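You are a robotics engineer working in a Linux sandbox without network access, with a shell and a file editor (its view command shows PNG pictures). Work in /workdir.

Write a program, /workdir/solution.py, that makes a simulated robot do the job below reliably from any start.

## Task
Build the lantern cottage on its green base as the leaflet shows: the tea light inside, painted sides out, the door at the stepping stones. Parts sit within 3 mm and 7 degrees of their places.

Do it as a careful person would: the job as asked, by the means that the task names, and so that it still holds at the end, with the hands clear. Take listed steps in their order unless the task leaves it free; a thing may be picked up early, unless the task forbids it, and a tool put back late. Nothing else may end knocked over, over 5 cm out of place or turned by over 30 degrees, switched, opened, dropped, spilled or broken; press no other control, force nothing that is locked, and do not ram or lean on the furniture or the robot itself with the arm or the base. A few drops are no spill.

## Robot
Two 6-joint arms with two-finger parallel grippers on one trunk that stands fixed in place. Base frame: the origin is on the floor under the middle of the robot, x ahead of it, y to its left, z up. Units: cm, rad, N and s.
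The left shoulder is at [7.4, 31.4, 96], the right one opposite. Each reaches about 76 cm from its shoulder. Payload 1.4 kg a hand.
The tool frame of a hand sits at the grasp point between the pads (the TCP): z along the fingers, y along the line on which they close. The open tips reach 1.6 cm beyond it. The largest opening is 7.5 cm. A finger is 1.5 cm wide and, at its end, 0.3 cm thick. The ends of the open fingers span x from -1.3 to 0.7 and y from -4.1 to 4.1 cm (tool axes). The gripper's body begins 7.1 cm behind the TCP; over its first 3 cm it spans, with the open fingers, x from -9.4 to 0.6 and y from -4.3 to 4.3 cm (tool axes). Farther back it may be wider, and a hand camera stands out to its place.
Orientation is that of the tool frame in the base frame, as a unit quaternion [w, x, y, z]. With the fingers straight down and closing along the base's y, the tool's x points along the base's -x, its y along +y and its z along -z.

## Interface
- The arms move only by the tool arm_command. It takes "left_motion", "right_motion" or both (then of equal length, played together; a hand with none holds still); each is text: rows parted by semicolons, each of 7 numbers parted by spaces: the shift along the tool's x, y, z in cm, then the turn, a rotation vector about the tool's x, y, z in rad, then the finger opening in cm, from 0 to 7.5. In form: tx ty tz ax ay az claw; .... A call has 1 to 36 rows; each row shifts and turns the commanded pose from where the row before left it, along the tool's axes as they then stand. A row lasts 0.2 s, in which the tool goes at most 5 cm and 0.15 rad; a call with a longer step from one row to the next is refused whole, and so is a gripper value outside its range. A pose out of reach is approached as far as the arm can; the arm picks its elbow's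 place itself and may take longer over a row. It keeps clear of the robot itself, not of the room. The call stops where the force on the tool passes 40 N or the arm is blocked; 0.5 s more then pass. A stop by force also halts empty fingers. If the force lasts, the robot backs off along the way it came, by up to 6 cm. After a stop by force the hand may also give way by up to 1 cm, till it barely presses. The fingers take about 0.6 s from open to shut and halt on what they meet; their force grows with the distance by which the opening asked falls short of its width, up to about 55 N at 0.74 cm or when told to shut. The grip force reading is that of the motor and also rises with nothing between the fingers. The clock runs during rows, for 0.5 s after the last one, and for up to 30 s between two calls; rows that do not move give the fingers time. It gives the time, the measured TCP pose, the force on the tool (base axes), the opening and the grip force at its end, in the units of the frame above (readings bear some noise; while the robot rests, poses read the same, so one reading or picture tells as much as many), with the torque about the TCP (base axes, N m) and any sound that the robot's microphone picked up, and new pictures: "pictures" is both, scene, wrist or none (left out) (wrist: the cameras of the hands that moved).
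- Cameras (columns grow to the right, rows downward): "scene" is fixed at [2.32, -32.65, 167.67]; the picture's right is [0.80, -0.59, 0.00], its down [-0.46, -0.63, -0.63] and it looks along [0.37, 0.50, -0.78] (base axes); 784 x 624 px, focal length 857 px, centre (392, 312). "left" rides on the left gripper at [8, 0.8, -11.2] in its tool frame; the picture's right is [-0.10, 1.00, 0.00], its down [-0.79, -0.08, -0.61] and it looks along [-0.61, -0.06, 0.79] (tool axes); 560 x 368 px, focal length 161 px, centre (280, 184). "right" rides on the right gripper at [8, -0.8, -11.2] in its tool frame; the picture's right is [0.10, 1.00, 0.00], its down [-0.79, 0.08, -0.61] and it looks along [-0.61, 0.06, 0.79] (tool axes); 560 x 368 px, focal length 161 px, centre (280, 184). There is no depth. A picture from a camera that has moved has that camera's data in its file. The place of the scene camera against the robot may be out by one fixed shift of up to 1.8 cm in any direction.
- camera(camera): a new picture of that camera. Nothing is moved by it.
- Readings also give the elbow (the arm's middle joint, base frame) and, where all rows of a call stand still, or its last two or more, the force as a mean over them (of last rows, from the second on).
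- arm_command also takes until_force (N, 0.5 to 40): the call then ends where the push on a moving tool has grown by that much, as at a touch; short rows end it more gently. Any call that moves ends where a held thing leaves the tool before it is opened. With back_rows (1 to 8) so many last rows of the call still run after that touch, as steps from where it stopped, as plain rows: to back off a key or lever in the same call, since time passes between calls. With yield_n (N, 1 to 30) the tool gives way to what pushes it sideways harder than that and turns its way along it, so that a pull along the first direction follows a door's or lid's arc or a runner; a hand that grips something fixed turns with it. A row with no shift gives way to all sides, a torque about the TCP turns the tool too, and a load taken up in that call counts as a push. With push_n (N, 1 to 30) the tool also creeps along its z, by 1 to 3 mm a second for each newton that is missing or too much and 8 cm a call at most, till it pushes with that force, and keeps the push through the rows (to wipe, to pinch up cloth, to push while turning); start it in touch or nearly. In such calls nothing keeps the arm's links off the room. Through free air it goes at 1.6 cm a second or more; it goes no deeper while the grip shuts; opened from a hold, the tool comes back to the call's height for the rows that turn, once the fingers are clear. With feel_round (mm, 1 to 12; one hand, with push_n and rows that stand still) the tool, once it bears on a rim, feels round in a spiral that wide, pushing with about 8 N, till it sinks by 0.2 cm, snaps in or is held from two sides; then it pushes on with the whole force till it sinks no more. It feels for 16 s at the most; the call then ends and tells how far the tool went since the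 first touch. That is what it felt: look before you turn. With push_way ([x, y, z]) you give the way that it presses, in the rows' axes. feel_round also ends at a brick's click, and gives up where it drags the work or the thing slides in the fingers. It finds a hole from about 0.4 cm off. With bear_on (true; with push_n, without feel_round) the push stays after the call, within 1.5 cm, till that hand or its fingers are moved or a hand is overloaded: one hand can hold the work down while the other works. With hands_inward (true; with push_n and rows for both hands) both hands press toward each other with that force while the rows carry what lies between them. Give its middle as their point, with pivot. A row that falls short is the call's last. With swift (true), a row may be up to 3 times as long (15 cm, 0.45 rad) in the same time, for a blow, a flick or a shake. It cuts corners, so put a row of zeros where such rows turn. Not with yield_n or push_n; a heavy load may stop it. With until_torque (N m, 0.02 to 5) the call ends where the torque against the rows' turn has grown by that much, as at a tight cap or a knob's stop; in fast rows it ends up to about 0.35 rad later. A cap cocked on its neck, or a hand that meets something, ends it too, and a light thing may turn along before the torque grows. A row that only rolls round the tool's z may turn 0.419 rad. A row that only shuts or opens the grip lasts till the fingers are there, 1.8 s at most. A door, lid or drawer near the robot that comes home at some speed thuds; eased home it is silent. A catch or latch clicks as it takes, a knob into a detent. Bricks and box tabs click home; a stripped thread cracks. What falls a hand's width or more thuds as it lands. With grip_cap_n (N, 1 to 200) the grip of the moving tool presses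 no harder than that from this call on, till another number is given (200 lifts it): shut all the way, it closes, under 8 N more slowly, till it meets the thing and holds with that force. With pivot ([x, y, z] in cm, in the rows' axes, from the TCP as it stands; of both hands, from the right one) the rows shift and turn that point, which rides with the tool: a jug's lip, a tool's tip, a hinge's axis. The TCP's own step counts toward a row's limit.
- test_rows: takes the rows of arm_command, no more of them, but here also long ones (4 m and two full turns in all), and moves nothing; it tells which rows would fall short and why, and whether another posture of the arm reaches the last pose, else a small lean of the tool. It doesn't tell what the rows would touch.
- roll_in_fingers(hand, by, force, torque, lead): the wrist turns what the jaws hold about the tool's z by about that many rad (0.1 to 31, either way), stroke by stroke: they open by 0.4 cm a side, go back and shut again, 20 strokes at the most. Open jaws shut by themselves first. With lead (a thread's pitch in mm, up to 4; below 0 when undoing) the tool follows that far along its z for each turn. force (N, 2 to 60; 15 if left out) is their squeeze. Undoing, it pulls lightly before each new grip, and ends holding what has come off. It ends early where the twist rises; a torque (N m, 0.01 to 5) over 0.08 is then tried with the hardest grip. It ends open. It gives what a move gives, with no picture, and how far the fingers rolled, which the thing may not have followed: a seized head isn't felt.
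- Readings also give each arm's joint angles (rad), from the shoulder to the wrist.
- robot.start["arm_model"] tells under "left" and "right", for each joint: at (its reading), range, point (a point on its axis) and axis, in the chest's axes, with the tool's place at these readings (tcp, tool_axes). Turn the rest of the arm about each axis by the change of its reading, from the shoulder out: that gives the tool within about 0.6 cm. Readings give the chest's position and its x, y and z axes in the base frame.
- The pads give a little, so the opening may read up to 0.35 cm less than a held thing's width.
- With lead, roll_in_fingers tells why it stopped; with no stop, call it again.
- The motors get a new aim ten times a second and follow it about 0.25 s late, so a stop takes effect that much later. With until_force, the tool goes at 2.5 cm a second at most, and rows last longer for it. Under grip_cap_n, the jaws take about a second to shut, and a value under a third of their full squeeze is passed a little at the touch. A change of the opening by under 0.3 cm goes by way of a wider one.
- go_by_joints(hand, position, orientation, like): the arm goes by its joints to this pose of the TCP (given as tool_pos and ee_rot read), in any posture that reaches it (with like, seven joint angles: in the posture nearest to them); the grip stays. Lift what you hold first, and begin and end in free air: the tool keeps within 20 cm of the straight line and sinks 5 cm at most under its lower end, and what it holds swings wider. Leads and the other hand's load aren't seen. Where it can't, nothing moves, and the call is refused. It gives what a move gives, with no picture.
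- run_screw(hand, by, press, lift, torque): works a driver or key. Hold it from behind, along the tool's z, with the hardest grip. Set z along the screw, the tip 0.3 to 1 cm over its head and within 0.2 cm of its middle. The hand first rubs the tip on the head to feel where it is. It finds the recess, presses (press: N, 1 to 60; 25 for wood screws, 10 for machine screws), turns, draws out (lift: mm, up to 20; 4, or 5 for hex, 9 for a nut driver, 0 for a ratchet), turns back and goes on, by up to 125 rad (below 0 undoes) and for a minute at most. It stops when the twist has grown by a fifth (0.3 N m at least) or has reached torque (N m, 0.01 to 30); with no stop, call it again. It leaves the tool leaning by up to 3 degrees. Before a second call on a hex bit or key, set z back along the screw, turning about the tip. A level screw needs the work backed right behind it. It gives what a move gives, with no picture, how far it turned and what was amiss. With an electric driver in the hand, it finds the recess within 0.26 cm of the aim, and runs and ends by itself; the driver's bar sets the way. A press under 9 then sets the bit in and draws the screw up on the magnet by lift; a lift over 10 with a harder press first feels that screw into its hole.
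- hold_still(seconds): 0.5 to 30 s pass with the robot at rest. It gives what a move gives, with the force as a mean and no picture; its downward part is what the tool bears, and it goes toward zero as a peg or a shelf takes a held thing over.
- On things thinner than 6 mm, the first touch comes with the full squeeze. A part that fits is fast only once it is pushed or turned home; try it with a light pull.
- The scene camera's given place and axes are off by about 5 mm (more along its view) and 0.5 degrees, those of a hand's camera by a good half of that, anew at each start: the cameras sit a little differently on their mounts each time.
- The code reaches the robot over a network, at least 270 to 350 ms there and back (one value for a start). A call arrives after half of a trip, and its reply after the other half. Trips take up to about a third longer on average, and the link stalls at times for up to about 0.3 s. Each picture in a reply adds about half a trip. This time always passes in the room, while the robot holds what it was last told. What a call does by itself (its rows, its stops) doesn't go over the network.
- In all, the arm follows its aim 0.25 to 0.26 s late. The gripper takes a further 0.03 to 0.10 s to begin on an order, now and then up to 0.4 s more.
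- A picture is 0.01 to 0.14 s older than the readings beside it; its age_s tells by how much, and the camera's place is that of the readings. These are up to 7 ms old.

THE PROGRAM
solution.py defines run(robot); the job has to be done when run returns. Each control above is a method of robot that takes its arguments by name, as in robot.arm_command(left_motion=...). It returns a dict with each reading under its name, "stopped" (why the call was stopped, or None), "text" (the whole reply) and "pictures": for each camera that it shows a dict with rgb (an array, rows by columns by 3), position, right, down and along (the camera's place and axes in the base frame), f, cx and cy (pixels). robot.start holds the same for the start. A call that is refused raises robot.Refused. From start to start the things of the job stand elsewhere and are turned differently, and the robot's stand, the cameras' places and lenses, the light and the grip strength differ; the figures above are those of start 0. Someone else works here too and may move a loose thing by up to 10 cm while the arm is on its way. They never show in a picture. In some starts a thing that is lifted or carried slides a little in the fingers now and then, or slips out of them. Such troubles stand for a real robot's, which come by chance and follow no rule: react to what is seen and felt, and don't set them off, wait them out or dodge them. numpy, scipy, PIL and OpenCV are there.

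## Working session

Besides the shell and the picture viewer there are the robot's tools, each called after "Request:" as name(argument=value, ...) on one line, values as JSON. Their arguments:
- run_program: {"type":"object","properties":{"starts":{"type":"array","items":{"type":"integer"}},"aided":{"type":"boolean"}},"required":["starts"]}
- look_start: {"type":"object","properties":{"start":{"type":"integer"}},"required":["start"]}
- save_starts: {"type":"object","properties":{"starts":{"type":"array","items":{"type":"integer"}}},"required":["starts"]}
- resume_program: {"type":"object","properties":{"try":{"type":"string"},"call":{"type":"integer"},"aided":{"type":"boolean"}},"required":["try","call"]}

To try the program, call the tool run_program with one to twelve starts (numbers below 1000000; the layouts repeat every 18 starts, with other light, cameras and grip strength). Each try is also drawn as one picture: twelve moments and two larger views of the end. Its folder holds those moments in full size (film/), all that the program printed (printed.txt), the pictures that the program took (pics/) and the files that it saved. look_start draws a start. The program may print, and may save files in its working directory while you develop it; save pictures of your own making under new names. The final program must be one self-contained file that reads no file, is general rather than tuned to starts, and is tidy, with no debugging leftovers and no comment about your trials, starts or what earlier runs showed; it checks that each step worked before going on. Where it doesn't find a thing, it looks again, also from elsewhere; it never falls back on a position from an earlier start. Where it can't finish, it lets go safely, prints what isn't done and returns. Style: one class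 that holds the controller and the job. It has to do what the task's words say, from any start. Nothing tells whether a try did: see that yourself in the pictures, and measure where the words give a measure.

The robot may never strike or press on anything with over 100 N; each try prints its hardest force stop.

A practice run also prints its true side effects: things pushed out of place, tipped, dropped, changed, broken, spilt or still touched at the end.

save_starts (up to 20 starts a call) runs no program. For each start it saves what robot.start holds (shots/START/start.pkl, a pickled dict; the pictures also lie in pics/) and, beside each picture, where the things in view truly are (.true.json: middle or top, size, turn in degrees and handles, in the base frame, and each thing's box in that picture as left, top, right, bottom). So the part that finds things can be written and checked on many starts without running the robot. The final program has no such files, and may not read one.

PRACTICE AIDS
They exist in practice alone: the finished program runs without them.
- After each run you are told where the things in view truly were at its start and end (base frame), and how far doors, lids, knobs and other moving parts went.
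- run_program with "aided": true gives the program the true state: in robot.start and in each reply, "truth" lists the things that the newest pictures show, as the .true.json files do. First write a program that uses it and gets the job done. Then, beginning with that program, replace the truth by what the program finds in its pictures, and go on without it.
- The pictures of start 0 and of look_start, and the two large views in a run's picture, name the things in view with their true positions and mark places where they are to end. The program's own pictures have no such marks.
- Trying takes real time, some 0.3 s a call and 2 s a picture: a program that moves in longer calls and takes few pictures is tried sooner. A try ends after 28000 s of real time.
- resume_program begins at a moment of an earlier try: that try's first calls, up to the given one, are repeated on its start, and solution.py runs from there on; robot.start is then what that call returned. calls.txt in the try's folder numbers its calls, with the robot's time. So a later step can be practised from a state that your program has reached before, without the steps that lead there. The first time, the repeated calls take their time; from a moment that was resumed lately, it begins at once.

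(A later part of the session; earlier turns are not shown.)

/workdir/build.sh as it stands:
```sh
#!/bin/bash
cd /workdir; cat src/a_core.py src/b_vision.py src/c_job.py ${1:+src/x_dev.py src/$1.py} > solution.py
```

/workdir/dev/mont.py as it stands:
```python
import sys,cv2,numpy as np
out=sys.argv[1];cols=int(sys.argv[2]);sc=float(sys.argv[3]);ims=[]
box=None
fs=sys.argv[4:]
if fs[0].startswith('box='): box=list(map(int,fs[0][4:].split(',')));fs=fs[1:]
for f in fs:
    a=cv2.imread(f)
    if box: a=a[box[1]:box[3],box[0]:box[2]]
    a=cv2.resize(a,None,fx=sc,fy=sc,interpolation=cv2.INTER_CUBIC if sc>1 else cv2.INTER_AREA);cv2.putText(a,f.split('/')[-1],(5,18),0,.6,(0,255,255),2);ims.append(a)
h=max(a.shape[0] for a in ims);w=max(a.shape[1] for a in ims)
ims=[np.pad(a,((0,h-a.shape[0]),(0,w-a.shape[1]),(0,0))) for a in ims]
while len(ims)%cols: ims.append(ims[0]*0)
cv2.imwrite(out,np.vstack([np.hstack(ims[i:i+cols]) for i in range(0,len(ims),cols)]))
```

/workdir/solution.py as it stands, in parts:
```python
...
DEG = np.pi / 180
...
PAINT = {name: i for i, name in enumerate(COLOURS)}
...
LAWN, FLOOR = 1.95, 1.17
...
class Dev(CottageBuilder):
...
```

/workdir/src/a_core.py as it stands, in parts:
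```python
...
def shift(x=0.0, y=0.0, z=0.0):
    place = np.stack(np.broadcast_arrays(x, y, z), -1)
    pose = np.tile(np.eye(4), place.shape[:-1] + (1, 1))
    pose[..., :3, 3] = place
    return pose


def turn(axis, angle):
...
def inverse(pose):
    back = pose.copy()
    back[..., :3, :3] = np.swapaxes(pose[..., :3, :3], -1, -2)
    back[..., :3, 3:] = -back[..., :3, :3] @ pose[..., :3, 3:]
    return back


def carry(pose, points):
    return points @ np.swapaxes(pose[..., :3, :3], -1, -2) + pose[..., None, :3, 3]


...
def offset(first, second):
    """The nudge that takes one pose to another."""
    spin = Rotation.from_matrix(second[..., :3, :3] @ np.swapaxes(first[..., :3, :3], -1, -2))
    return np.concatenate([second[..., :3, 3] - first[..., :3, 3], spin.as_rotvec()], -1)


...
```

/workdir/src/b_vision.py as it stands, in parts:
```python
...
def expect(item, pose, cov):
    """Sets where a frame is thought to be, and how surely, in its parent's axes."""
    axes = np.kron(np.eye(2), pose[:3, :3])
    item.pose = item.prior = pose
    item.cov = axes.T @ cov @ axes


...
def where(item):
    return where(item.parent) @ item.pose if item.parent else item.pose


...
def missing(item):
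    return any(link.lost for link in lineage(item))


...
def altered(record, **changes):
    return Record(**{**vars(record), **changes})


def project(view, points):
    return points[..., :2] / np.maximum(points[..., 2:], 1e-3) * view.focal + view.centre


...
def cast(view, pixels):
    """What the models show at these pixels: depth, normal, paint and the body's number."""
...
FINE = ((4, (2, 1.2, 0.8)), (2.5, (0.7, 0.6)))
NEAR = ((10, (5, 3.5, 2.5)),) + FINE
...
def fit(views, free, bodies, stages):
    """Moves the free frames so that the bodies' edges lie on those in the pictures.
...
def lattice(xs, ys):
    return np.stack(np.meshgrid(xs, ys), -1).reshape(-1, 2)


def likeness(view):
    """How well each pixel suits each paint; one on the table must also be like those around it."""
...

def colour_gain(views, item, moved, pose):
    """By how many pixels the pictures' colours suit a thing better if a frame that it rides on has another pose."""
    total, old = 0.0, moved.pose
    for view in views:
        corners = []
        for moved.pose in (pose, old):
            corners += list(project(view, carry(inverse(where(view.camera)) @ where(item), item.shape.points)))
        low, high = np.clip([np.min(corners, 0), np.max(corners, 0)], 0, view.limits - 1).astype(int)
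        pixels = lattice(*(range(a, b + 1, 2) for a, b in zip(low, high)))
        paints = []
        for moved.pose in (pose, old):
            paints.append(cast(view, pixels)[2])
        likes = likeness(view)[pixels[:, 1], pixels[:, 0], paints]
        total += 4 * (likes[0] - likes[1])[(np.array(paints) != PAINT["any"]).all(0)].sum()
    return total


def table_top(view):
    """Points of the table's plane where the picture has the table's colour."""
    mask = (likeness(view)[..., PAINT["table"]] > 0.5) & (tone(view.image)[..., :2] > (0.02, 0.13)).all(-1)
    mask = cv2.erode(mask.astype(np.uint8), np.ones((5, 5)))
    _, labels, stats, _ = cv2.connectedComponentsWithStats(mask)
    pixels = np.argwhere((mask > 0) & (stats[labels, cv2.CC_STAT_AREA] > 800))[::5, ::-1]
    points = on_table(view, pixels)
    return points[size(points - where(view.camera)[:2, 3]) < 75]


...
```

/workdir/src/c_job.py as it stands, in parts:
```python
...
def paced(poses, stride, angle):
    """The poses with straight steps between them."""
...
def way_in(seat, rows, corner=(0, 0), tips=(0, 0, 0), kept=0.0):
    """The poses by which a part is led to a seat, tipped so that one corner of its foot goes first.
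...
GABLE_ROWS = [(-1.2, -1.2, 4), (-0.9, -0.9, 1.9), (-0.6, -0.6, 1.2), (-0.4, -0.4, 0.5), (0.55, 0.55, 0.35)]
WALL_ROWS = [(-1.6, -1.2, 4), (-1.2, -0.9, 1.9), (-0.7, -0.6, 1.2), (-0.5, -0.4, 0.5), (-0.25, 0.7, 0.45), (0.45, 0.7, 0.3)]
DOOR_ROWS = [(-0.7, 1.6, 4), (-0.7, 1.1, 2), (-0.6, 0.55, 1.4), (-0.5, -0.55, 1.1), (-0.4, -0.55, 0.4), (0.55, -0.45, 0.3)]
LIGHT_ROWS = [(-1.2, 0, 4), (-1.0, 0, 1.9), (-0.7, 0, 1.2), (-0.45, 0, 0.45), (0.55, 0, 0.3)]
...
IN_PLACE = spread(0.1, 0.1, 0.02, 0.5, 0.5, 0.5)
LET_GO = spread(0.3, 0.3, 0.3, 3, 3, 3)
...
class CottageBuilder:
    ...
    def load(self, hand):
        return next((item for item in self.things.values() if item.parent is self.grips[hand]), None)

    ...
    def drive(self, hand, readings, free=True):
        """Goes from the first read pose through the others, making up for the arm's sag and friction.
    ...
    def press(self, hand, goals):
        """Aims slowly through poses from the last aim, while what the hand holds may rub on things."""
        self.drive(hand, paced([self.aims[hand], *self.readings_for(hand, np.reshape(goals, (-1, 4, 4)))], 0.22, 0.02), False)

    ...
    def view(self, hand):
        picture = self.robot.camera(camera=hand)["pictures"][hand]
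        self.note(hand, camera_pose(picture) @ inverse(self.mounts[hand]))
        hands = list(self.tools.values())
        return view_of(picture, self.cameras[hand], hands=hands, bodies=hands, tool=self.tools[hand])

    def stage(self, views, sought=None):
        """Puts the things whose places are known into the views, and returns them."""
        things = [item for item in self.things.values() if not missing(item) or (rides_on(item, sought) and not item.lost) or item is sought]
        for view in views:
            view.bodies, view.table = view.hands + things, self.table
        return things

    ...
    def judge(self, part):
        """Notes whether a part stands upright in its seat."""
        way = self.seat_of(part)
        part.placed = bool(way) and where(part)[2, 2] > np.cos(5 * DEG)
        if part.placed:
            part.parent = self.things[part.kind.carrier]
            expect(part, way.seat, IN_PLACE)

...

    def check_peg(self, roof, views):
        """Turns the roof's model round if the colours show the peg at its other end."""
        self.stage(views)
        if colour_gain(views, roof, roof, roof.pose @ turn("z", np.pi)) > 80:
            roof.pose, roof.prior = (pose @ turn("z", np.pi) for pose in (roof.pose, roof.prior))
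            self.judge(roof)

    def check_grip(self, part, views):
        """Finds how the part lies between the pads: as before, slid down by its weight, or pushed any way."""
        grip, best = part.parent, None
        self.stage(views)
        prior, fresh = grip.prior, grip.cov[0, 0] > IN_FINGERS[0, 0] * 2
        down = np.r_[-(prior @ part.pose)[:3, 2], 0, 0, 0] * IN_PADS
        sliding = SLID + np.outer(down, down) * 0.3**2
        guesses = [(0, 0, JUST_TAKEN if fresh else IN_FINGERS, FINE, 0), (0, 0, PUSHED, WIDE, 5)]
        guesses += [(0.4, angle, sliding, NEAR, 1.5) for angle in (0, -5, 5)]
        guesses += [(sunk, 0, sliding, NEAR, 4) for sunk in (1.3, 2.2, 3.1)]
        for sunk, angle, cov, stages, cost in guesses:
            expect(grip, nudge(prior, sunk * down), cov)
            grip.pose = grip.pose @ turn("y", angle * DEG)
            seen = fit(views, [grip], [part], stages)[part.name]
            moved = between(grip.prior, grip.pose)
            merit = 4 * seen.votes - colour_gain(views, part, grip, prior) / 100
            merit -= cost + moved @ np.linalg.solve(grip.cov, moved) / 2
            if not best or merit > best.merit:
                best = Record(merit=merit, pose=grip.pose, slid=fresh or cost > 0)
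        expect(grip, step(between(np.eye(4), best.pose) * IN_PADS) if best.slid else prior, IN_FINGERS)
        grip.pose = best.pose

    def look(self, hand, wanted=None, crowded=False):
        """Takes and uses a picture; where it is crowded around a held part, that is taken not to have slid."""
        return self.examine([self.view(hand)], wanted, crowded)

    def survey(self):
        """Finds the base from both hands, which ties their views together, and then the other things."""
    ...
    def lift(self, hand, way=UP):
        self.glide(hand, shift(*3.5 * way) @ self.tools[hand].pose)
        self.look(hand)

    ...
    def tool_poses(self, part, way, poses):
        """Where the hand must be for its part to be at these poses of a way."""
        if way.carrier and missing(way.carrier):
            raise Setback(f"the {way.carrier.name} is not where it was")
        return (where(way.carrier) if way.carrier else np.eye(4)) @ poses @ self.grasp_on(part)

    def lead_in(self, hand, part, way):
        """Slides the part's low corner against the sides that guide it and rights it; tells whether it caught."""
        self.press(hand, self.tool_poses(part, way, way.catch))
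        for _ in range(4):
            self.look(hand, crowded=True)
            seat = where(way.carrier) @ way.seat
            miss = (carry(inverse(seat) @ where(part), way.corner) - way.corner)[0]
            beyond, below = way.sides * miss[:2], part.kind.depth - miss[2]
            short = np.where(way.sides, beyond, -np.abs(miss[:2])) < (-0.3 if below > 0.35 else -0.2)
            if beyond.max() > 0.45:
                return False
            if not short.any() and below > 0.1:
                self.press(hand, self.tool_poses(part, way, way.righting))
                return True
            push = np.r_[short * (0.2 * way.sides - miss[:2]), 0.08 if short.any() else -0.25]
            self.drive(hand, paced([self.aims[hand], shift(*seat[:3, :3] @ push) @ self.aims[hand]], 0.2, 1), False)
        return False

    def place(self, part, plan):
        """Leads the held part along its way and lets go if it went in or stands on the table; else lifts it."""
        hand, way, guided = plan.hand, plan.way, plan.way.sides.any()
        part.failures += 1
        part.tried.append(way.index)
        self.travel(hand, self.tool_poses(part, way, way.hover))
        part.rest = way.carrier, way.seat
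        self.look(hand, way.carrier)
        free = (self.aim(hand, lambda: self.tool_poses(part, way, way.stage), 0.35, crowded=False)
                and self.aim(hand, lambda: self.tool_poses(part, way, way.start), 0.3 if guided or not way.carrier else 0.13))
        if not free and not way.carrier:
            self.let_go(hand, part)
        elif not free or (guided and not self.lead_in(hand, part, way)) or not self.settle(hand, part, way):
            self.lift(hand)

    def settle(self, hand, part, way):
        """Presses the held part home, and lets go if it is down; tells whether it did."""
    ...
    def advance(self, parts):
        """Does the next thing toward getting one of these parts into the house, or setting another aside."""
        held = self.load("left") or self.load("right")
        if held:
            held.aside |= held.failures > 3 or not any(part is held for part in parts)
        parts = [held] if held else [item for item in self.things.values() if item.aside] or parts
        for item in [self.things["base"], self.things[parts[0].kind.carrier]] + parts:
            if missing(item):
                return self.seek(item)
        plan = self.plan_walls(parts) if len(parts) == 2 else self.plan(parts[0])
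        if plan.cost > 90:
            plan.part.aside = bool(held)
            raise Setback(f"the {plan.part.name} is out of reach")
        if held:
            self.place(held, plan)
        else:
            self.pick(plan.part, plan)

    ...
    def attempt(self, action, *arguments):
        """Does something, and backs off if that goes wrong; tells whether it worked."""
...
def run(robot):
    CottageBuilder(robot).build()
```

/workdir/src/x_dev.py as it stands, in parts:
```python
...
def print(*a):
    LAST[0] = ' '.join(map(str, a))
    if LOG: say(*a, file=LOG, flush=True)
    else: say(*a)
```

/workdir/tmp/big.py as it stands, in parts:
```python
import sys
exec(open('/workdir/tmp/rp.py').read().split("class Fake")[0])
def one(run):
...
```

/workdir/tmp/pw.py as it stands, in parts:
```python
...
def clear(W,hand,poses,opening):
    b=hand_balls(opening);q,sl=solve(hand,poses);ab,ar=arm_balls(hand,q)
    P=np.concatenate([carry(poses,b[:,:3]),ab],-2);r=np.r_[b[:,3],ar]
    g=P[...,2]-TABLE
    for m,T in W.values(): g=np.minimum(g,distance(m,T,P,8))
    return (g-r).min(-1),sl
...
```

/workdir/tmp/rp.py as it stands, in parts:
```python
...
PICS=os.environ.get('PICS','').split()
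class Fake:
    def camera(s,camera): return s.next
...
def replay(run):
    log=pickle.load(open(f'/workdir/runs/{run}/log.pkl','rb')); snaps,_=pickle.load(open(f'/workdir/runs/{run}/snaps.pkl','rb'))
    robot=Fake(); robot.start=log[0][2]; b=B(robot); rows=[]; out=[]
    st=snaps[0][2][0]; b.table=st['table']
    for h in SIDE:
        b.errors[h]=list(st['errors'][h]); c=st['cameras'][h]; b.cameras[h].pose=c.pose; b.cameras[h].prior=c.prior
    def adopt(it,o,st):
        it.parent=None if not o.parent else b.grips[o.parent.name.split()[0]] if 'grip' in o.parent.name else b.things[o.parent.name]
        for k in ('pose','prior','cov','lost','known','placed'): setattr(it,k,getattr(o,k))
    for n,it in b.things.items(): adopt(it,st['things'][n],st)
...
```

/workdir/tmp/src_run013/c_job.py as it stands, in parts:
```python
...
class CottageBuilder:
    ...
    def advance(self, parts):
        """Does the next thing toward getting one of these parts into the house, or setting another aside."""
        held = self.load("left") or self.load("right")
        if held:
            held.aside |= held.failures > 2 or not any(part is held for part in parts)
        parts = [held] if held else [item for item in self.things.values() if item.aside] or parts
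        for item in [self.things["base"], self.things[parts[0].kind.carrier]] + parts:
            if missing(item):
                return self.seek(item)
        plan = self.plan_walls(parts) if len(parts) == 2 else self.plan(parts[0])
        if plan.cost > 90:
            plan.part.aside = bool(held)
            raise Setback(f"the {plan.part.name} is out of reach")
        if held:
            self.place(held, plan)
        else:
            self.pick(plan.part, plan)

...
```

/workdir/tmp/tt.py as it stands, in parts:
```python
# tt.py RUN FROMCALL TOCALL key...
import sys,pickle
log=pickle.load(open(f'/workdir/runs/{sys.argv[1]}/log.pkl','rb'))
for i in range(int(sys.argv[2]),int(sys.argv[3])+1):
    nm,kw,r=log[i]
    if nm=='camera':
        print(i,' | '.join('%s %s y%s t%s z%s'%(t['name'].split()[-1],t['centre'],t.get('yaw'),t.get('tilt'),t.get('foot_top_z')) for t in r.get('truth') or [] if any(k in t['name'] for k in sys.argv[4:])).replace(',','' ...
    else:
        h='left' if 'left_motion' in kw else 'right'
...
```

```bash
cd /workdir; grep -n -B4 -A6 FLIPPED runs/015_start32/dev.txt | cut -c1-150 | head -30; echo; python tmp/v.py 015_start13 9 30 ert | cut -c1-130
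```

```text
180-  look 86 c197 t413 surp [-0.02 -0.05 -0.02 -0.06 0.14 -0.16] grip [0.11 0.01 -0.04 -0.11 -0.11 -0.05] err [0.12 0.00 0.07 -0.07] rel [-0.02 0.00 
181-  look 87 c199 t416 surp [0.01 -0.02 0.08 -0.12 0.12 -0.08] grip [0.11 0.01 -0.04 -0.15 -0.06 -0.05] err [0.01 -0.02 0.11 0.01] rel [-0.09 0.11 0.
182-   sunk True
183-   TRUTH ([50.6, 8.0, 84.3], 175.0, 0, [79.9, 88.8])
184:   FLIPPED
185-  look 88 c202 t421 surp [0.01 -0.02 0.02 -0.07 0.05 -0.03] lag [-0.07 -0.08 0.20 0.14 0.05 -0.05] leaflet 20 0.48  0.9s
186-RESULT roof NOT SEATED
187-   TRUTH ([50.6, 8.0, 84.3], 176.0, 0, [79.8, 88.7])
188- plan roof left 7.4 way 0 give [  1.18  -8.95 -14.97] grasp [0.   0.   7.95] [ 0.    0.17 -0.98] 0.6s
189-PICK roof left c202
190:   FLIPPED
191-  look 89 c204 t427 surp [-0.10 -0.08 -0.38 -0.37 0.41 -0.15] lag [0.09 0.03 -0.12 -0.33 -0.35 0.09]   0.7s
192-Setback: the roof is not where it was.
193- plan chimney left 0.9 way 2 give [0. 0. 0.] grasp [0.  0.  2.4] [-0.5   0.   -0.87] 0.4s
194-PICK chimney left c204
195-  look 90 c206 t434 surp [-0.15 0.17 -0.02 0.14 0.16 0.38] lag [-0.21 0.12 -0.10 0.22 0.38 -0.01] first wall 43 0.49, tea light 18 0.60  0.6s
196-  look 91 c208 t438 surp [-0.17 -0.06 0.01 0.18 0.14 -0.03] lag [-0.19 0.03 -0.03 0.36 0.06 0.03] window gable 74 0.64  0.2s

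 9 c24 e[-.04 .07 .48 -0.7] r[-1.2 -.20 1.6 -0.6 10.0 0.3]
 10 c26 e[-.09 .06 .55 -0.8] r[-.73 -.09 1.3 -0.3 10.2 0.1]
 11 c28 e[-.02 .05 .53 -0.8] r[.04 .02 .65 -0.1 10.6 0.4]
   caught True looks 1
 12 c31 e[-.03 -.02 .35 -0.2] r[.61 .34 .72 0.7 0.1 -0.6]
   sunk False
  T (54.5 12.6 77.9 -57 1 76 79.7)
 13 c33 e[-.04 -.01 .37 -0.2] r[.60 .32 4.0 0.2 -0.1 -0.5]
RESULT TL held
  T (54.5 12.6 81.2 -57 1 79.3 83.0)
PLACE TL left way 9 c33
 14 c35 e[-.05 .09 .54 -0.7] r[-1.0 .01 4.1 -0.1 9.9 -0.0]
 15 c37 e[-.05 .03 .48 -0.8] r[-.94 -.06 2.1 -0.1 9.9 0.1]
 16 c39 e[-.08 .09 .54 -0.8] r[-.73 -.08 1.3 0.1 10.1 0.3]
 17 c41 e[-.11 .04 .55 -0.9] r[-.06 .03 .68 0.3 11.6 0.2]
   caught True looks 1
 18 c44 e[-.12 -.02 .34 -0.3] r[-.34 .46 .65 0.5 1.2 -0.0]
   sunk False
  T (54.8 13.1 77.8 -117 1 75.9 79.7)
 19 c46 e[-.07 .01 .35 -0.3] r[-.33 .42 4.0 0.4 1.2 0.0]
RESULT TL held
  T (54.8 13.1 81.2 -117 1 79.3 83.1)
PLACE TL left way 10 c46
 20 c48 e[-.07 .08 .51 -0.7] r[-1.2 -.08 4.1 -0.2 10.1 0.0]
 21 c50 e[-.03 -.02 .53 -0.7] r[-1.0 .02 1.9 0.0 10.1 -0.1]
 22 c52 e[-.07 .08 .48 -0.7] r[-.85 -.06 1.4 0.1 10.0 0.3]
 23 c54 e[-.06 -.01 .54 -0.8] r[-.02 .20 .66 0.5 11.4 0.6]
 24 c56 e[-.05 .07 .61 -0.7] r[.21 .08 .70 0.8 11.2 0.3]
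 25 c58 e[-.05 .06 .61 -0.9] r[.20 .09 .70 0.8 11.4 0.3]
 26 c60 e[-.06 .05 .62 -0.9] r[.20 .10 .70 0.8 11.3 0.3]
   caught True looks 4
 27 c63 e[-.08 -.00 .31 -0.4] r[-.05 .62 .67 0.9 1.0 0.0]
   sunk False
  T (54.8 12.9 77.8 -87 1 75.9 79.8)
 28 c65 e[-.06 -.03 .38 -0.3] r[-.02 .51 4.0 0.7 1.0 0.1]
RESULT TL held
  T (54.7 13 81.2 -86 1 79.3 83.1)
PLACE TL left way 8 c65
 29 c67 e[-.10 .02 .53 -0.8] r[-1.3 -.11 4.0 -0.4 10.0 0.5]
 30 c69 e[-.07 .04 .55 -0.7] r[-1.1 -.01 2.1 -0.3 10.3 0.2]
```

```bash
cd /workdir; python dev/mont.py tmp/m.jpg 2 1.1 box=260,100,860,500 runs/015_start32/look088.jpg runs/015_start32/look089.jpg runs/015_start13/look011.jpg runs/015_start13/look012.jpg
```

```text
(no output)
```

View /workdir/tmp/m.jpg

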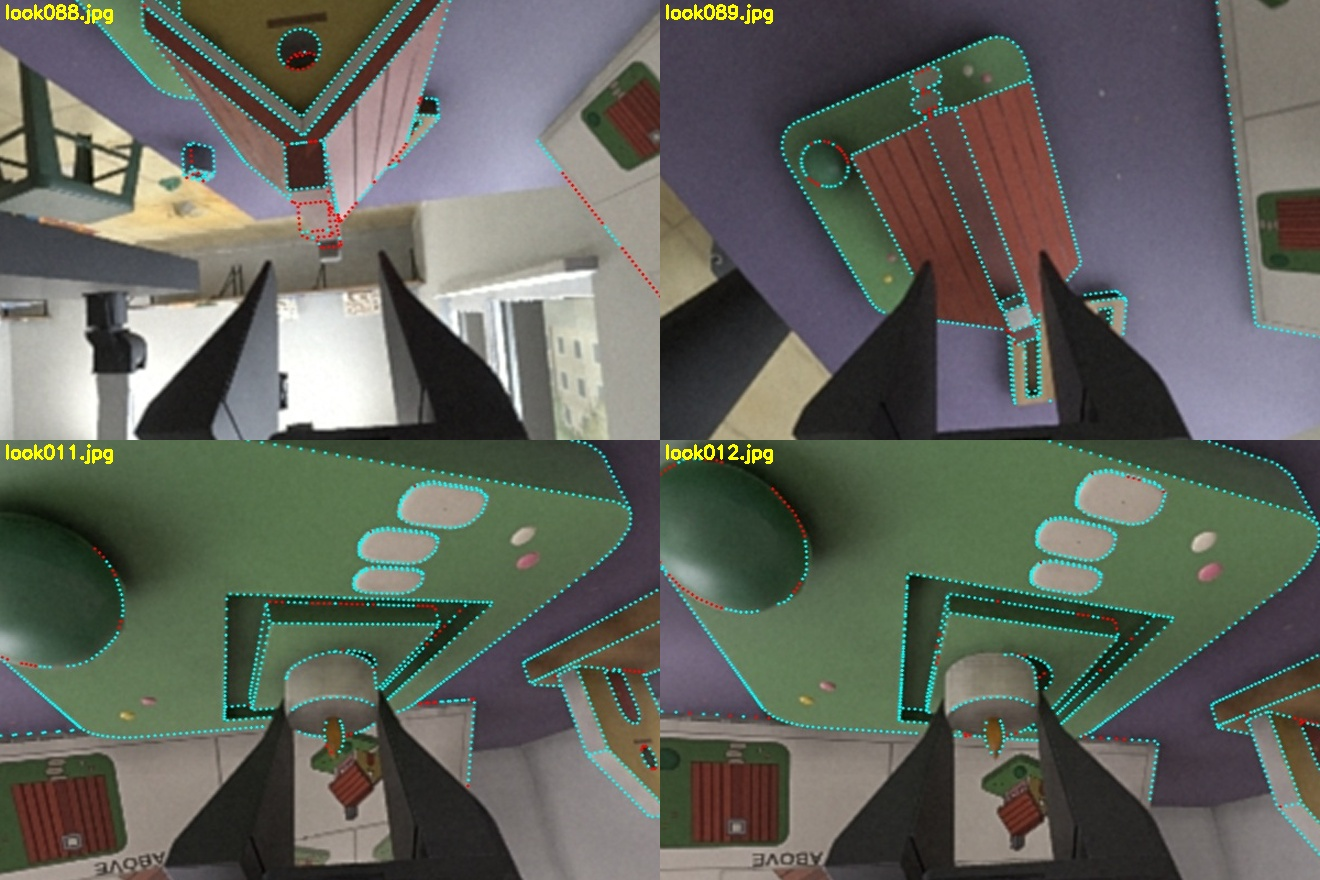

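```bash
cd /workdir; grep -n "PICK\|PLACE \|find\|Setback" runs/015_start26/dev.txt | cut -c1-110 | sed -n 8,32p; python tmp/v.py 015_start26 46 72 rlp | cut -c1-130
```

```text
8:   find roof () {} merit 137 at [42.43 36.73 74.  ] moved [42.43 36.73 0.00 0.08 0.13 14.40]
9:   find tea light () {} merit 14 at [36.47 -6.86 73.94] moved [36.47 -6.86 -0.06 0.03 -0.10 0.04]
10:   find chimney () {} merit 10 at [60.88  5.59 73.93] moved [60.88 5.59 -0.07 -0.06 -0.14 32.64]
13:PICK chimney left c10
21:PLACE chimney left way None c20
23:   find roof (13,) {} none
31:PICK tea light left c32
39:PLACE tea light left way 6 c42
52:PICK window gable left c56
60:PLACE window gable left way 0 c65
74:PICK window gable left c79
77:Setback: the window gable is not where it was.
82:PICK second wall left c81
84:   find chimney (13,) {} none
91:PLACE second wall left way 3 c90
104:PLACE second wall left way 3 c108
117:PLACE second wall left way 4 c125
132:PLACE second wall left way 3 c144
145:PLACE second wall left way None c161
158:PICK first wall left c175
162:   find window gable's stand (13,) {} none
167:PLACE first wall left way 0 c185
181:PLACE first wall left way 3 c202
194:PLACE first wall left way 0 c219
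207:PLACE first wall left way 3 c236
 46 c108 r[-.32 -.20 4.0 -14.6 -3.5 2.8] l[-.14 -.19 .03 -0.4 -0.0 -0.1] LOST chimney
RESULT W2 held
 plan W2 left 1.2 way 3 give [0. 0. 0.] grasp [-0.01  0.01  4.79] [-0.65 -0.   -0.76] 0.0s
PLACE W2 left way 3 c108
 47 c110 r[-1.1 -1.3 4.2 -10.1 1.4 0.2] l[-.12 .47 -.12 0.6 0.2 0.1] LOST chimney
 48 c112 r[-1.2 -.96 1.9 -10.1 0.9 -0.3] l[.01 .00 .07 0.0 0.1 0.3] LOST chimney
 49 c114 r[-.59 -.48 1.2 -9.8 0.6 0.1] l[.09 .12 .02 -0.1 -0.1 -0.0] LOST chimney
 50 c116 r[-.29 -.56 1.0 -11.5 0.0 1.5] l[-.91 -.77 -.73 -0.8 1.4 -1.4] LOST chimney
 51 c118 r[-.30 -.44 .88 -12.6 -0.9 1.9] l[-1.3 -1.2 -.60 -1.7 2.3 -1.8] LOST chimney
 52 c120 r[-.30 -.23 .58 -13.4 -1.8 2.1] l[-1.6 -1.6 -.31 -2.5 2.8 -2.1] LOST chimney
 53 c122 r[-.30 -.25 .56 -13.9 -2.3 2.2] l[-1.9 -2.1 -.25 -3.1 3.1 -2.3] LOST chimney
   caught False looks 4
 54 c125 r[-.31 -.18 3.9 -14.5 -3.4 2.6] l[-.19 -.17 .09 -0.2 -0.2 -0.2] LOST chimney
RESULT W2 held
 plan W2 left 1.5 way 4 give [0. 0. 0.] grasp [-0.01  0.01  4.79] [-0.65  0.   -0.76] 0.0s
PLACE W2 left way 4 c125
   SLID [0.07 0.00 0.31 0.00 -1.70 0.00]
 55 c127 r[-1.0 -.87 4.0 -10.2 2.5 -0.1] l[.36 .31 -.06 0.2 0.2 0.1] LOST chimney
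 56 c129 r[-.94 -1.2 2.0 -10.4 1.0 -0.2] l[-.21 .15 -.06 0.2 0.4 0.2] LOST chimney
 57 c131 r[-.81 -.98 1.5 -10.0 0.7 0.4] l[-.32 -.16 -.21 -0.1 0.1 -0.4] LOST chimney
 58 c133 r[-.58 -.75 1.4 -9.9 0.8 -0.0] l[-.17 .08 -.25 0.2 -0.0 0.1] LOST chimney
 59 c135 r[-.50 -.91 1.3 -12.4 -0.3 1.5] l[-1.1 -1.0 -.99 -1.2 2.2 -1.4] LOST chimney
 60 c137 r[-.51 -.88 1.1 -13.8 -1.5 2.4] l[-1.9 -1.7 -.86 -2.4 3.4 -2.4] LOST chimney
 61 c139 r[-.57 -.34 .72 -14.5 -2.7 3.3] l[-2.1 -2.3 -.49 -3.5 3.8 -3.4] LOST chimney
 62 c141 r[-.55 -.35 .66 -15.3 -3.9 3.3] l[-2.5 -2.9 -.44 -4.7 4.5 -3.7] LOST chimney
   caught False looks 4
 63 c144 r[-.68 -.25 3.5 -14.9 -4.4 4.7] l[-.03 -.21 .59 -0.5 -0.3 -0.0] LOST chimney
RESULT W2 held
 plan W2 left 1.8 way 3 give [0. 0. 0.] grasp [0.14 0.02 5.08] [-0.62 -0.   -0.78] 0.0s
PLACE W2 left way 3 c144
 64 c146 r[-1.7 -1.3 4.1 -9.8 1.2 0.5] l[-.03 .17 .02 0.3 -0.3 0.3] LOST chimney
 65 c148 r[-1.1 -.95 1.9 -9.8 1.0 -0.2] l[-.02 .07 .05 0.2 -0.2 0.0] LOST chimney
 66 c150 r[-.73 -.83 1.4 -10.3 0.6 0.2] l[-.20 -.04 -.23 -0.1 0.3 -0.2] LOST chimney
 67 c152 r[-.54 -.93 1.3 -12.9 -0.6 1.5] l[-1.1 -.95 -.98 -1.2 2.6 -1.5] LOST chimney
 68 c154 r[-.54 -.68 1.0 -13.9 -1.9 2.5] l[-1.8 -1.6 -.81 -2.5 3.5 -2.5] LOST chimney
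 69 c156 r[-.54 -.31 .70 -14.5 -3.2 3.1] l[-2.1 -2.2 -.50 -3.6 3.8 -3.3] LOST chimney
 70 c158 r[-.55 -.33 .67 -15.1 -4.1 3.2] l[-2.5 -2.8 -.48 -4.4 4.4 -3.5] LOST chimney
   caught False looks 4
 71 c161 r[-.49 -.17 3.6 -14.8 -4.4 4.5] l[.04 -.06 .53 -0.7 -0.2 0.1] LOST chimney
RESULT W2 held
 plan W2 left 6.9 way None give [0. 0. 0.] grasp [0.14 0.02 5.08] [-0.62 -0.   -0.78] 0.7s
PLACE W2 left way None c161
 72 c164 r[.67 -.04 4.2 -0.4 -0.3 -0.2] l[.07 .32 -.36 0.8 0.3 0.2]
```

```bash
cd /workdir; python dev/mont.py tmp/m.jpg 2 0.62 runs/015_start26/look035.jpg runs/015_start26/look036.jpg runs/015_start26/look049.jpg runs/015_start26/look060.jpg; sed -n 70,80p runs/015_start26/dev.txt | cut -c1-170; python tmp/tt.py 015_start26 76 82 window base| cut -c1-170;  python tmp/tt.py 015_start26 131 139 window base| cut -c1-170
```

```text
  look 33 c79 t192 surp [0.05 0.13 -0.01 0.06 0.05 0.04] lag [-0.14 -0.12 0.15 -0.05 -0.15 0.19] leaflet 134 0.56  0.7s
RESULT window gable NOT SEATED
   TRUTH ([50.5, 4.7, 80.5], 9.0, 0, [75.2, 85.8])
 plan window gable left 0.2 way 3 give [0. 0. 0.] grasp [0.  0.  7.2] [ 0.5   0.   -0.87] 0.4s
PICK window gable left c79
   PLACED window gable True  [0.00 0.00 0.00 0.00 0.00 0.00]
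  look 34 c81 t198 surp [-0.18 -0.05 0.09 -0.13 0.03 -0.03] lag [0.04 -0.01 -0.12 -0.02 0.04 0.24]   0.7s
Setback: the window gable is not where it was.
 plan first wall right 6.0 way None give [0. 0. 0.] grasp [0.  0.  4.9] [-0.17  0.   -0.98] 1.0s
 plan second wall left 0.6 way 0 give [0. 0. 0.] grasp [0.  0.  4.9] [ 0.64  0.   -0.77] 0.2s
 plan first wall left 2.3 way 0 give [5. 0. 0.] grasp [-1.2  0.   4.9] [ 0.64  0.   -0.77] 0.2s
76 base [47.6 10.0 76.1] y-171.0 t0 z[74.0 78.3] | gable [50.4 4.6 80.6] y9.0 t2 z[75.2 86.0]
77 l 1 rows [50.09, 4.05, 84.02] w 4.16 F [0.3, 0.2, -0.2] 
78 l 9 rows [45.01, 3.36, 86.9] w 4.16 F [0.4, -1.1, 0.0] 
79 base [47.6 10.0 76.1] y-171.0 t0 z[74.0 78.3] | gable [50.5 4.7 80.5] y9.0 t0 z[75.2 85.8]
80 l 12 rows [45.35, 3.52, 89.43] w 4.97 F [-1.5, 1.2, -0.6] 
81 base [47.6 10.0 76.1] y-171.0 t0 z[74.0 78.3] | gable [50.5 4.7 80.5] y9.0 t0 z[75.2 85.8]
82 l 20 rows [52.9, 27.18, 84.43] w 4.47 F [4.6, -2.4, -0.2] 
131 base [47.6 9.9 76.1] y-171.0 t0 z[74.0 78.3] | gable [50.4 4.6 80.5] y9.0 t0 z[75.2 85.8]
132 l 2 rows [53.29, 9.65, 81.91] w 1.12 F [3.6, -0.1, 0.2] 
133 base [47.6 9.9 76.1] y-171.0 t0 z[74.0 78.3] | gable [50.4 4.6 80.5] y9.0 t0 z[75.2 85.8]
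134 l 14 rows [53.07, 9.38, 81.72] w 1.12 F [-3.3, 3.7, 3.6] 
135 base [47.6 9.9 76.1] y-171.0 t0 z[74.0 78.3] | gable [50.5 4.1 80.5] y9.0 t6 z[75.2 85.9]
136 l 7 rows [52.86, 9.15, 81.74] w 1.12 F [1.6, 4.3, 2.6] 
137 base [47.6 9.9 76.1] y-171.0 t0 z[74.0 78.3] | gable [50.5 3.9 80.5] y9.0 t8 z[75.2 85.8]
138 l 7 rows [52.19, 8.91, 81.41] w 1.12 F [1.6, 3.3, 2.2] 
139 base [47.6 9.9 76.1] y-171.0 t0 z[74.0 78.3] | gable [50.5 3.9 80.5] y9.0 t8 z[75.2 85.8]
```

View /workdir/tmp/m.jpg

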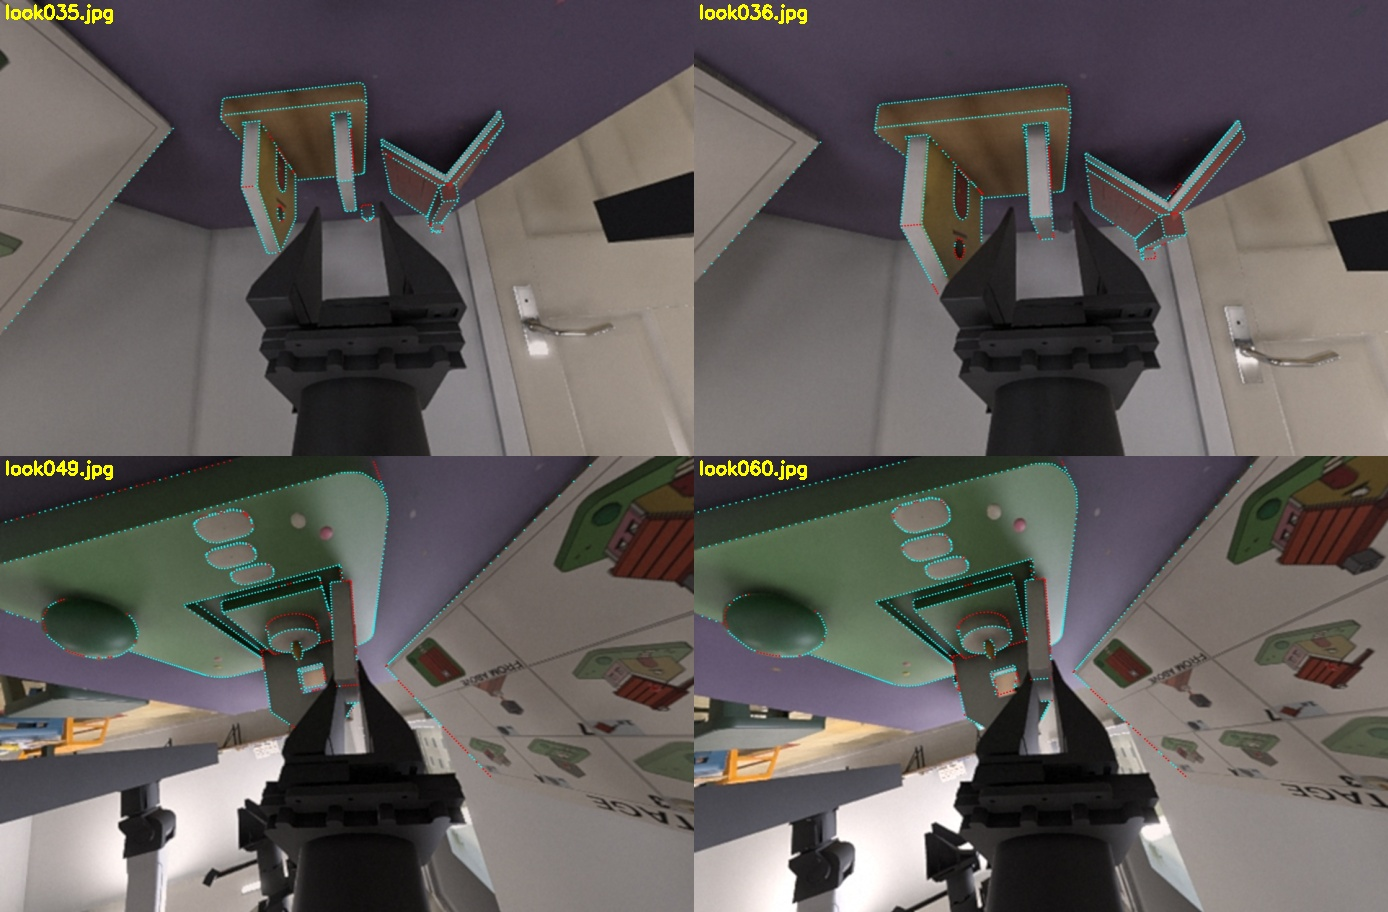

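```bash
cd /workdir; python tmp/v.py 015_start26 38 45 gev | cut -c1-130;python tmp/v.py 015_start26 55 57 gev | cut -c1-130; python tmp/v.py 015_start26 78 84 ger | cut -c1-130; python tmp/tt.py 015_start26 1 380 base | grep base | awk '{k=$3 $4; if(k!=p) print $1,$3,$4,$6; p=k}' | tr '\n' ';'; grep -n "find base" runs/015_start26/dev.txt | tail -2 | cut -c1-120;  python dev/mont.py tmp/m.jpg 3 1.5 box=440,130,760,520 runs/015_start26/look037.jpg runs/015_start26/look038.jpg runs/015_start26/look055.jpg
```

```text
 38 c90 g[-.07 .01 -.09 -0.2 0.3 0.3] e[.00 .04 .05 0.0] W2 70 .92 LOST chimney
   width 1.14
PLACE W2 left way 3 c90
 39 c93 g[-.07 .01 -.09 0.0 0.2 0.1] e[.16 -.10 -.28 -0.4] W2 53 .35 LOST chimney
 40 c95 g[-.05 .01 -.08 0.0 0.1 0.1] e[.23 -.02 -.37 -0.3] WG 64 .63, W2 59 .47 LOST chimney
 41 c97 g[-.06 .01 -.09 -0.0 0.1 0.1] e[.20 -.08 -.42 -0.4] WG 63 .63, W2 62 .42 LOST chimney
 42 c99 g[-.06 .01 -.10 0.0 0.1 0.1] e[.15 -.04 -.36 -0.4] WG 63 .60, W2 60 .44 LOST chimney
 43 c101 g[-.07 .01 -.10 -0.0 0.1 0.1] e[.17 .02 -.41 -0.2] WG 56 .60, W2 61 .42 LOST chimney
 44 c103 g[-.06 .01 -.10 -0.1 0.1 0.1] e[.23 -.02 -.38 -0.0] WG 49 .61, W2 58 .50 LOST chimney
 45 c105 g[-.07 .01 -.11 -0.1 0.1 0.1] e[.18 -.06 -.39 0.1] WG 48 .61, W2 59 .52 LOST chimney
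   caught False looks 4
 55 c127 g[-.00 .02 .23 0.0 -1.4 0.1] e[.26 -.10 -.59 -0.6] W2 52 .42 LOST chimney
 56 c129 g[-.01 .02 .22 0.0 -1.3 0.1] e[.32 .02 -.65 -0.6] WG 66 .57, W2 57 .47 LOST chimney
 57 c131 g[-.01 .02 .22 0.0 -1.4 0.1] e[.28 -.06 -.61 -0.6] WG 67 .63, W2 60 .46 LOST chimney
   find WG's stand (13,) {} none
   fresh [0.00 0.00 -0.00 0.00 -0.16 0.00]
 81 c185 g[-.21 -.00 -.13 -0.0 -0.2 -0.0] e[-.13 .15 -.05 0.1] LOST WG's stand
   width 1.14
PLACE W1 left way 0 c185
 82 c187 g[-.20 .00 -.14 0.0 -0.1 0.0] e[-.07 -.04 .03 -0.0] r[-1.4 -1.0 4.2 9.8 -0.6 0.0] LOST WG's stand
 83 c189 g[-.20 .01 -.14 0.1 -0.1 0.0] e[-.06 .02 .04 -0.1] r[-1.2 -.95 1.9 9.6 -0.4 0.0] LOST WG's stand
 84 c191 g[-.15 .01 -.11 -0.0 -0.2 0.1] e[-.04 .02 -.21 -0.3] r[-.77 -.80 1.2 10.1 -0.5 -0.0] LOST WG's stand
3 [47.6 10.0 y-171.0;108 [47.6 9.9 y-171.0;141 [47.6 9.8 y-171.0;144 [46.9 8.4 y-174.0;161 [46.2 7.0 y-177.0;216 [46.2 6.8 y-176.0;219 [46.2 6.7 y-175.0;233 [46.2 6.6 y-175.0;236 [45.8 5.9 y-173.0;250 [45.8 5.8 y-173.0;253 [45.7 5.7 y-172.0;286 [45.8 5.7 y-172.0;309 [45.7 5.7 y-172.0;330 [45.8 5.7 y-172.0;3:   find base () {} merit 56 at [49.52 10.57 75.54] moved [-1.33 1.35 1.36 -0.70 -0.44 2.09]
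4:   find base () {} merit 154 at [50.02  9.89 74.88] moved [0.50 -0.68 -0.66 -0.38 -0.44 -0.15]
```

View /workdir/tmp/m.jpg

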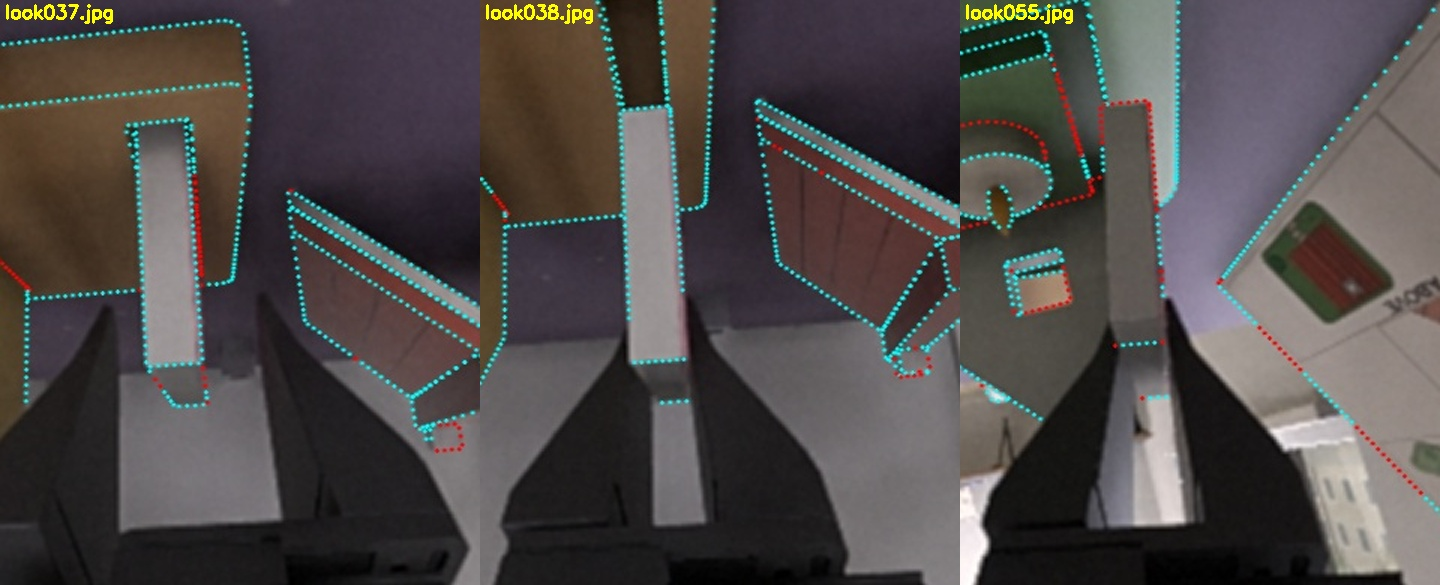

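```bash
cd /workdir; python - <<'E'
p='src/c_job.py'; s=open(p).read()
def rep(a,b):
    global s
    assert s.count(a)==1,(s.count(a),a)
    s=s.replace(a,b)
a=s.index("    def lead_in("); b=s.index("    def place(")
s=s[:a]+'''    def lead_in(self, hand, part, way):
        """Slides the part's low corner against the sides that guide it and rights it; tells whether it caught.

        Where the corner is short of a side the hand aims farther, but not so far as to drag the house along.
        """
        self.press(hand, self.tool_poses(part, way, way.catch))
        for _ in range(4):
            self.look(hand, crowded=True)
            seat = where(way.carrier) @ way.seat
            miss = (carry(inverse(seat) @ where(part), way.corner) - way.corner)[0]
            lag = (offset(self.tools[hand].reading, self.aims[hand])[:3] @ seat[:3, :3])[:2]
            beyond, below = way.sides * miss[:2], part.kind.depth - miss[2]
            short = np.where(way.sides, beyond, -np.abs(miss[:2])) < (-0.3 if below > 0.35 else -0.2)
            stuck = short & (np.abs(lag) > 1.1)
            if beyond.max() > 0.45:
                return False
            if below > 0.1 and (short == stuck).all():
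                self.press(hand, self.tool_poses(part, way, way.righting))
                return True
            push = np.clip(lag + short * (0.2 * way.sides - miss[:2]), -1.3, 1.3) - lag
            push = np.r_[push, 0.25 if stuck.any() else 0.08 if short.any() else -0.25]
            self.drive(hand, paced([self.aims[hand], shift(*seat[:3, :3] @ push) @ self.aims[hand]], 0.2, 1), False)
        return False

'''+s[b:]
rep('''        elif not free or (guided and not self.lead_in(hand, part, way)) or not self.settle(hand, part, way):
            self.lift(hand)
''','''        elif not free or (guided and not self.lead_in(hand, part, way)) or not self.settle(hand, part, way):
            self.press(hand, self.tools[hand].pose)
            self.lift(hand)
''')
rep("(-0.7, -0.6, 1.2), (-0.5, -0.4, 0.5), (-0.25, 0.7, 0.45), (0.45, 0.7, 0.3)]","(-0.7, -0.6, 1.2), (-0.6, -0.4, 0.5), (-0.45, 0.7, 0.45), (0.45, 0.7, 0.3)]")
rep("held.failures > 3","held.failures > 2")
open(p,'w').write(s)
E
cat > tmp/flip.py <<'E'
import sys
exec(open('/workdir/tmp/rp.py').read().split("class Fake")[0])
def one(run):
    log=pickle.load(open(f'/workdir/runs/{run}/log.pkl','rb')); snaps,_=pickle.load(open(f'/workdir/runs/{run}/snaps.pkl','rb')); out=[]
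    for (n,ci,(st,v,wanted,crowded)) in snaps:
        roof=st['things']['roof']
        if missing(roof) or wanted is not roof or any(t.parent is g for t in st['things'].values() for g in st['grips'].values()): continue
        v.image=log[ci][2]['pictures'][v.tool.name]['rgb'].astype(np.float32)
        things=[t for t in st['things'].values() if not missing(t)]; v.bodies=v.hands+things; v.table=st['table']
        fit([v],[v.tool],[t for t in things if t is not roof],NEAR); expect(roof,roof.pose,LET_GO)
        seen=fit([v],[v.tool,roof],things,NEAR)
        if seen['roof'].share<0.62: continue
        c=colour_gain([v],roof,roof,roof.pose@turn('z',np.pi)); votes=[]
        for pose in (roof.pose,roof.pose@turn('z',np.pi)):
            expect(roof,pose,IN_PLACE); votes.append(fit([v],[roof],[roof],FINE)['roof'].votes)
        out.append('%s%d/%.1f'%('h'*int(roof.placed),c,votes[1]-votes[0]))
    return run[2:].replace('start','')+' '+' '.join(out)
from multiprocessing import Pool
with Pool(2) as p: print(' | '.join(p.map(one,args,1)))
E
export OMP_NUM_THREADS=1; time python tmp/flip.py $(ls runs | grep "^01[345]"); cat src/e7.py src/e6.py
```

```text
3_0 -367/-3.1 -330/-2.4 h-348/-2.9 | 3_1 -266/-2.4 h-237/-2.7 | 3_2 -622/-2.2 h-341/-2.3 | 3_3 -382/-2.7 -325/-3.0 -109/-1.5 h-24/-1.6 93/-0.8 h37/-0.8 104/-0.3 h23/-0.9 | 3_4 -290/-3.3 -354/-3.4 -17/-1.4 h-312/-3.0 -1374/-1.3 | 3_5 -303/-2.7 -320/-1.4 -322/-2.8 h-270/-2.9 | 3_6 -275/-1.7 -331/-3.3 -361/-2.7 -311/-3.0 h-212/-1.2 | 3_7  | 4_10 -307/-3.2 -318/-1.8 283/3.0 161/2.2 405/2.8 h319/3.1 | 4_11  | 4_12 -387/-2.1 h-296/-2.8 | 4_13 -171/-1.9 h-290/-3.0 | 4_14 -323/-2.7 h-45/-1.7 | 4_15 -371/-3.6 h-287/-2.1 | 4_16 -266/-2.3 -261/-2.3 -296/-2.3 -269/-2.4 h-295/-2.2 | 4_17  | 4_18 -350/-3.4 -53/-0.2 -326/-3.0 h-350/-3.2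 | 4_25 -314/-3.0 h-315/-3.0 | 4_8 -314/-3.1 h-66/-1.5 | 4_9 -365/-2.7 h-352/-2.8 | 5_11 -378/-3.5 h-368/-3.4 | 5_13 -193/-2.3 h-283/-2.5 | 5_17 -192/-2.9 h-154/-1.5 | 5_26 -320/-3.6 h-176/-2.2 | 5_28 -362/-3.3 -323/-2.4 -376/-3.3 -386/-3.2 h-368/-3.2 | 5_29 -373/-3.3 h-373/-2.6 | 5_30 -320/-3.2 h-325/-2.3 | 5_31 -166/-2.2 h-293/-3.1 | 5_32 -121/-1.2 h109/-1.0 292/2.3 | 5_33 -330/-2.8 h-339/-3.0 | 5_34 -285/-2.7 h-313/-2.7 | 5_35 -304/-2.6 h-378/-2.3


def run(robot):
    b = CottageBuilder(robot); rng = np.random.default_rng(int(robot.start['left_tool_pos'][0] * 100)); out = []
    for h in SIDE:
        b.travel(h, PARK[h])
    t = time.time()
    while time.time() - t < 420:
        h = ('left', 'right')[len(out) % 2]
        while True:
            q = rng.uniform(JOINT_LOW + .05, JOINT_HIGH - .05); T = links(h, q)[3]; p = T[:3, 3]
            if 24 < p[0] < 66 and -35 < p[1] < 58 and 75 < p[2] < 102 and T[2, 2] < -0.25 and solve(h, T)[1] > 1 and size(solve(h, T)[0] - q) < .01: break
        q0 = solve(h, b.command[h])[0]; qs = np.linspace(q0, q, 17); P = links(h, qs)[3]
        rows = "; ".join(" ".join(f"{v:.5f}" for v in (*row, 3)) for row in between(P[:-1], P[1:]))
        try: txt = robot.test_rows(**{h + '_motion': rows})['text']
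        except robot.Refused as e: txt = 'REFUSED ' + str(e)
        out.append((h, qs, txt))
    pickle.dump(out, open('probe.pkl', 'wb')); say(len(out))

run = dev_run
Dev.repeats = 2
real	0m37.502s
user	1m7.156s
sys	0m3.123s
```

```bash
cd /workdir; python - <<'E'
p='src/c_job.py'; s=open(p).read()
def rep(a,b):
    global s
    assert s.count(a)==1,(s.count(a),a)
    s=s.replace(a,b)
a=s.index("    def check_peg("); b=s.index("    def check_grip(")
s=s[:a]+'''    def check_peg(self, roof, views):
        """Turns the roof's model round if the edges show the peg at its other end."""
        self.stage(views)
        before, votes = altered(roof), []
        for angle in (0, np.pi):
            expect(roof, before.pose @ turn("z", angle), IN_PLACE)
            votes.append(fit(views, [roof], [roof], FINE)[roof.name].votes)
        vars(roof).update(vars(before))
        if votes[1] > votes[0] + 1:
            roof.pose, roof.prior = (pose @ turn("z", np.pi) for pose in (roof.pose, roof.prior))
            self.judge(roof)

'''+s[b:]
rep("- colour_gain(views, part, grip, prior) / 100","+ sum(colour_gain(view, part, prior) for view in views) / 100")
open(p,'w').write(s)
p='src/b_vision.py'; s=open(p).read()
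a=s.index("def colour_gain("); b=s.index("def table_top(")
s=s[:a]+'''def colour_gain(view, part, former):
    """By how many pixels the picture's colours suit a held part better than with its grip at a former pose."""
    grip, to_camera = part.parent, inverse(where(view.camera))
    poses = np.array([former, grip.pose])
    corners = project(view, carry(to_camera @ where(grip.parent) @ poses @ part.pose, part.shape.points))
    low, high = np.clip([corners.min((0, 1)), corners.max((0, 1))], 0, view.limits - 1).astype(int)
    pixels, paints = lattice(*(range(a, b + 1, 2) for a, b in zip(low, high))), []
    for pose in poses:
        grip.pose = pose
        paints.append(cast(view, pixels)[2])
    before, after = likeness(view)[pixels[:, 1], pixels[:, 0], paints]
    return 4 * (after - before)[(np.array(paints) != PAINT["any"]).all(0)].sum()


'''+s[b:]
open(p,'w').write(s)
E
cat > src/e8.py <<'E'

VAR = {k: [way_in(shift(z=FLOOR) @ turn("z", yaw * DEG), LIGHT_ROWS, (1.9, 0), (k, 0, 0)) for yaw in range(0, 360, 30)] for k in (10, 17, 24)}
def build(s):
    s.survey(); part = s.things['tea light']; res = {k: '' for k in VAR}
    for _ in range(5):
        if not s.load('left') and not s.load('right'): s.attempt(s.advance, [part])
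    for i in range(21):
        k = list(VAR)[i % 3]; part.kind.ways = VAR[k]; part.failures = 0; part.tried = part.tried[-2:]; s.stats.clear(); print('VARIANT', k)
        if not s.load('left') and not s.load('right'): break
        s.attempt(s.advance, [part]); st = s.stats.get('TL', [])
        res[k] += 'o' if 'ok' in st else 'h' if 'high' in st else 'x' if 'x' in st else '?'
    s.stats.clear(); print(res)
Dev.build = build; Dev.repeats = 99
run = dev_run
E
./build.sh e8; python -c "import ast;ast.parse(open('solution.py').read())"
```

```text
(no output)
```

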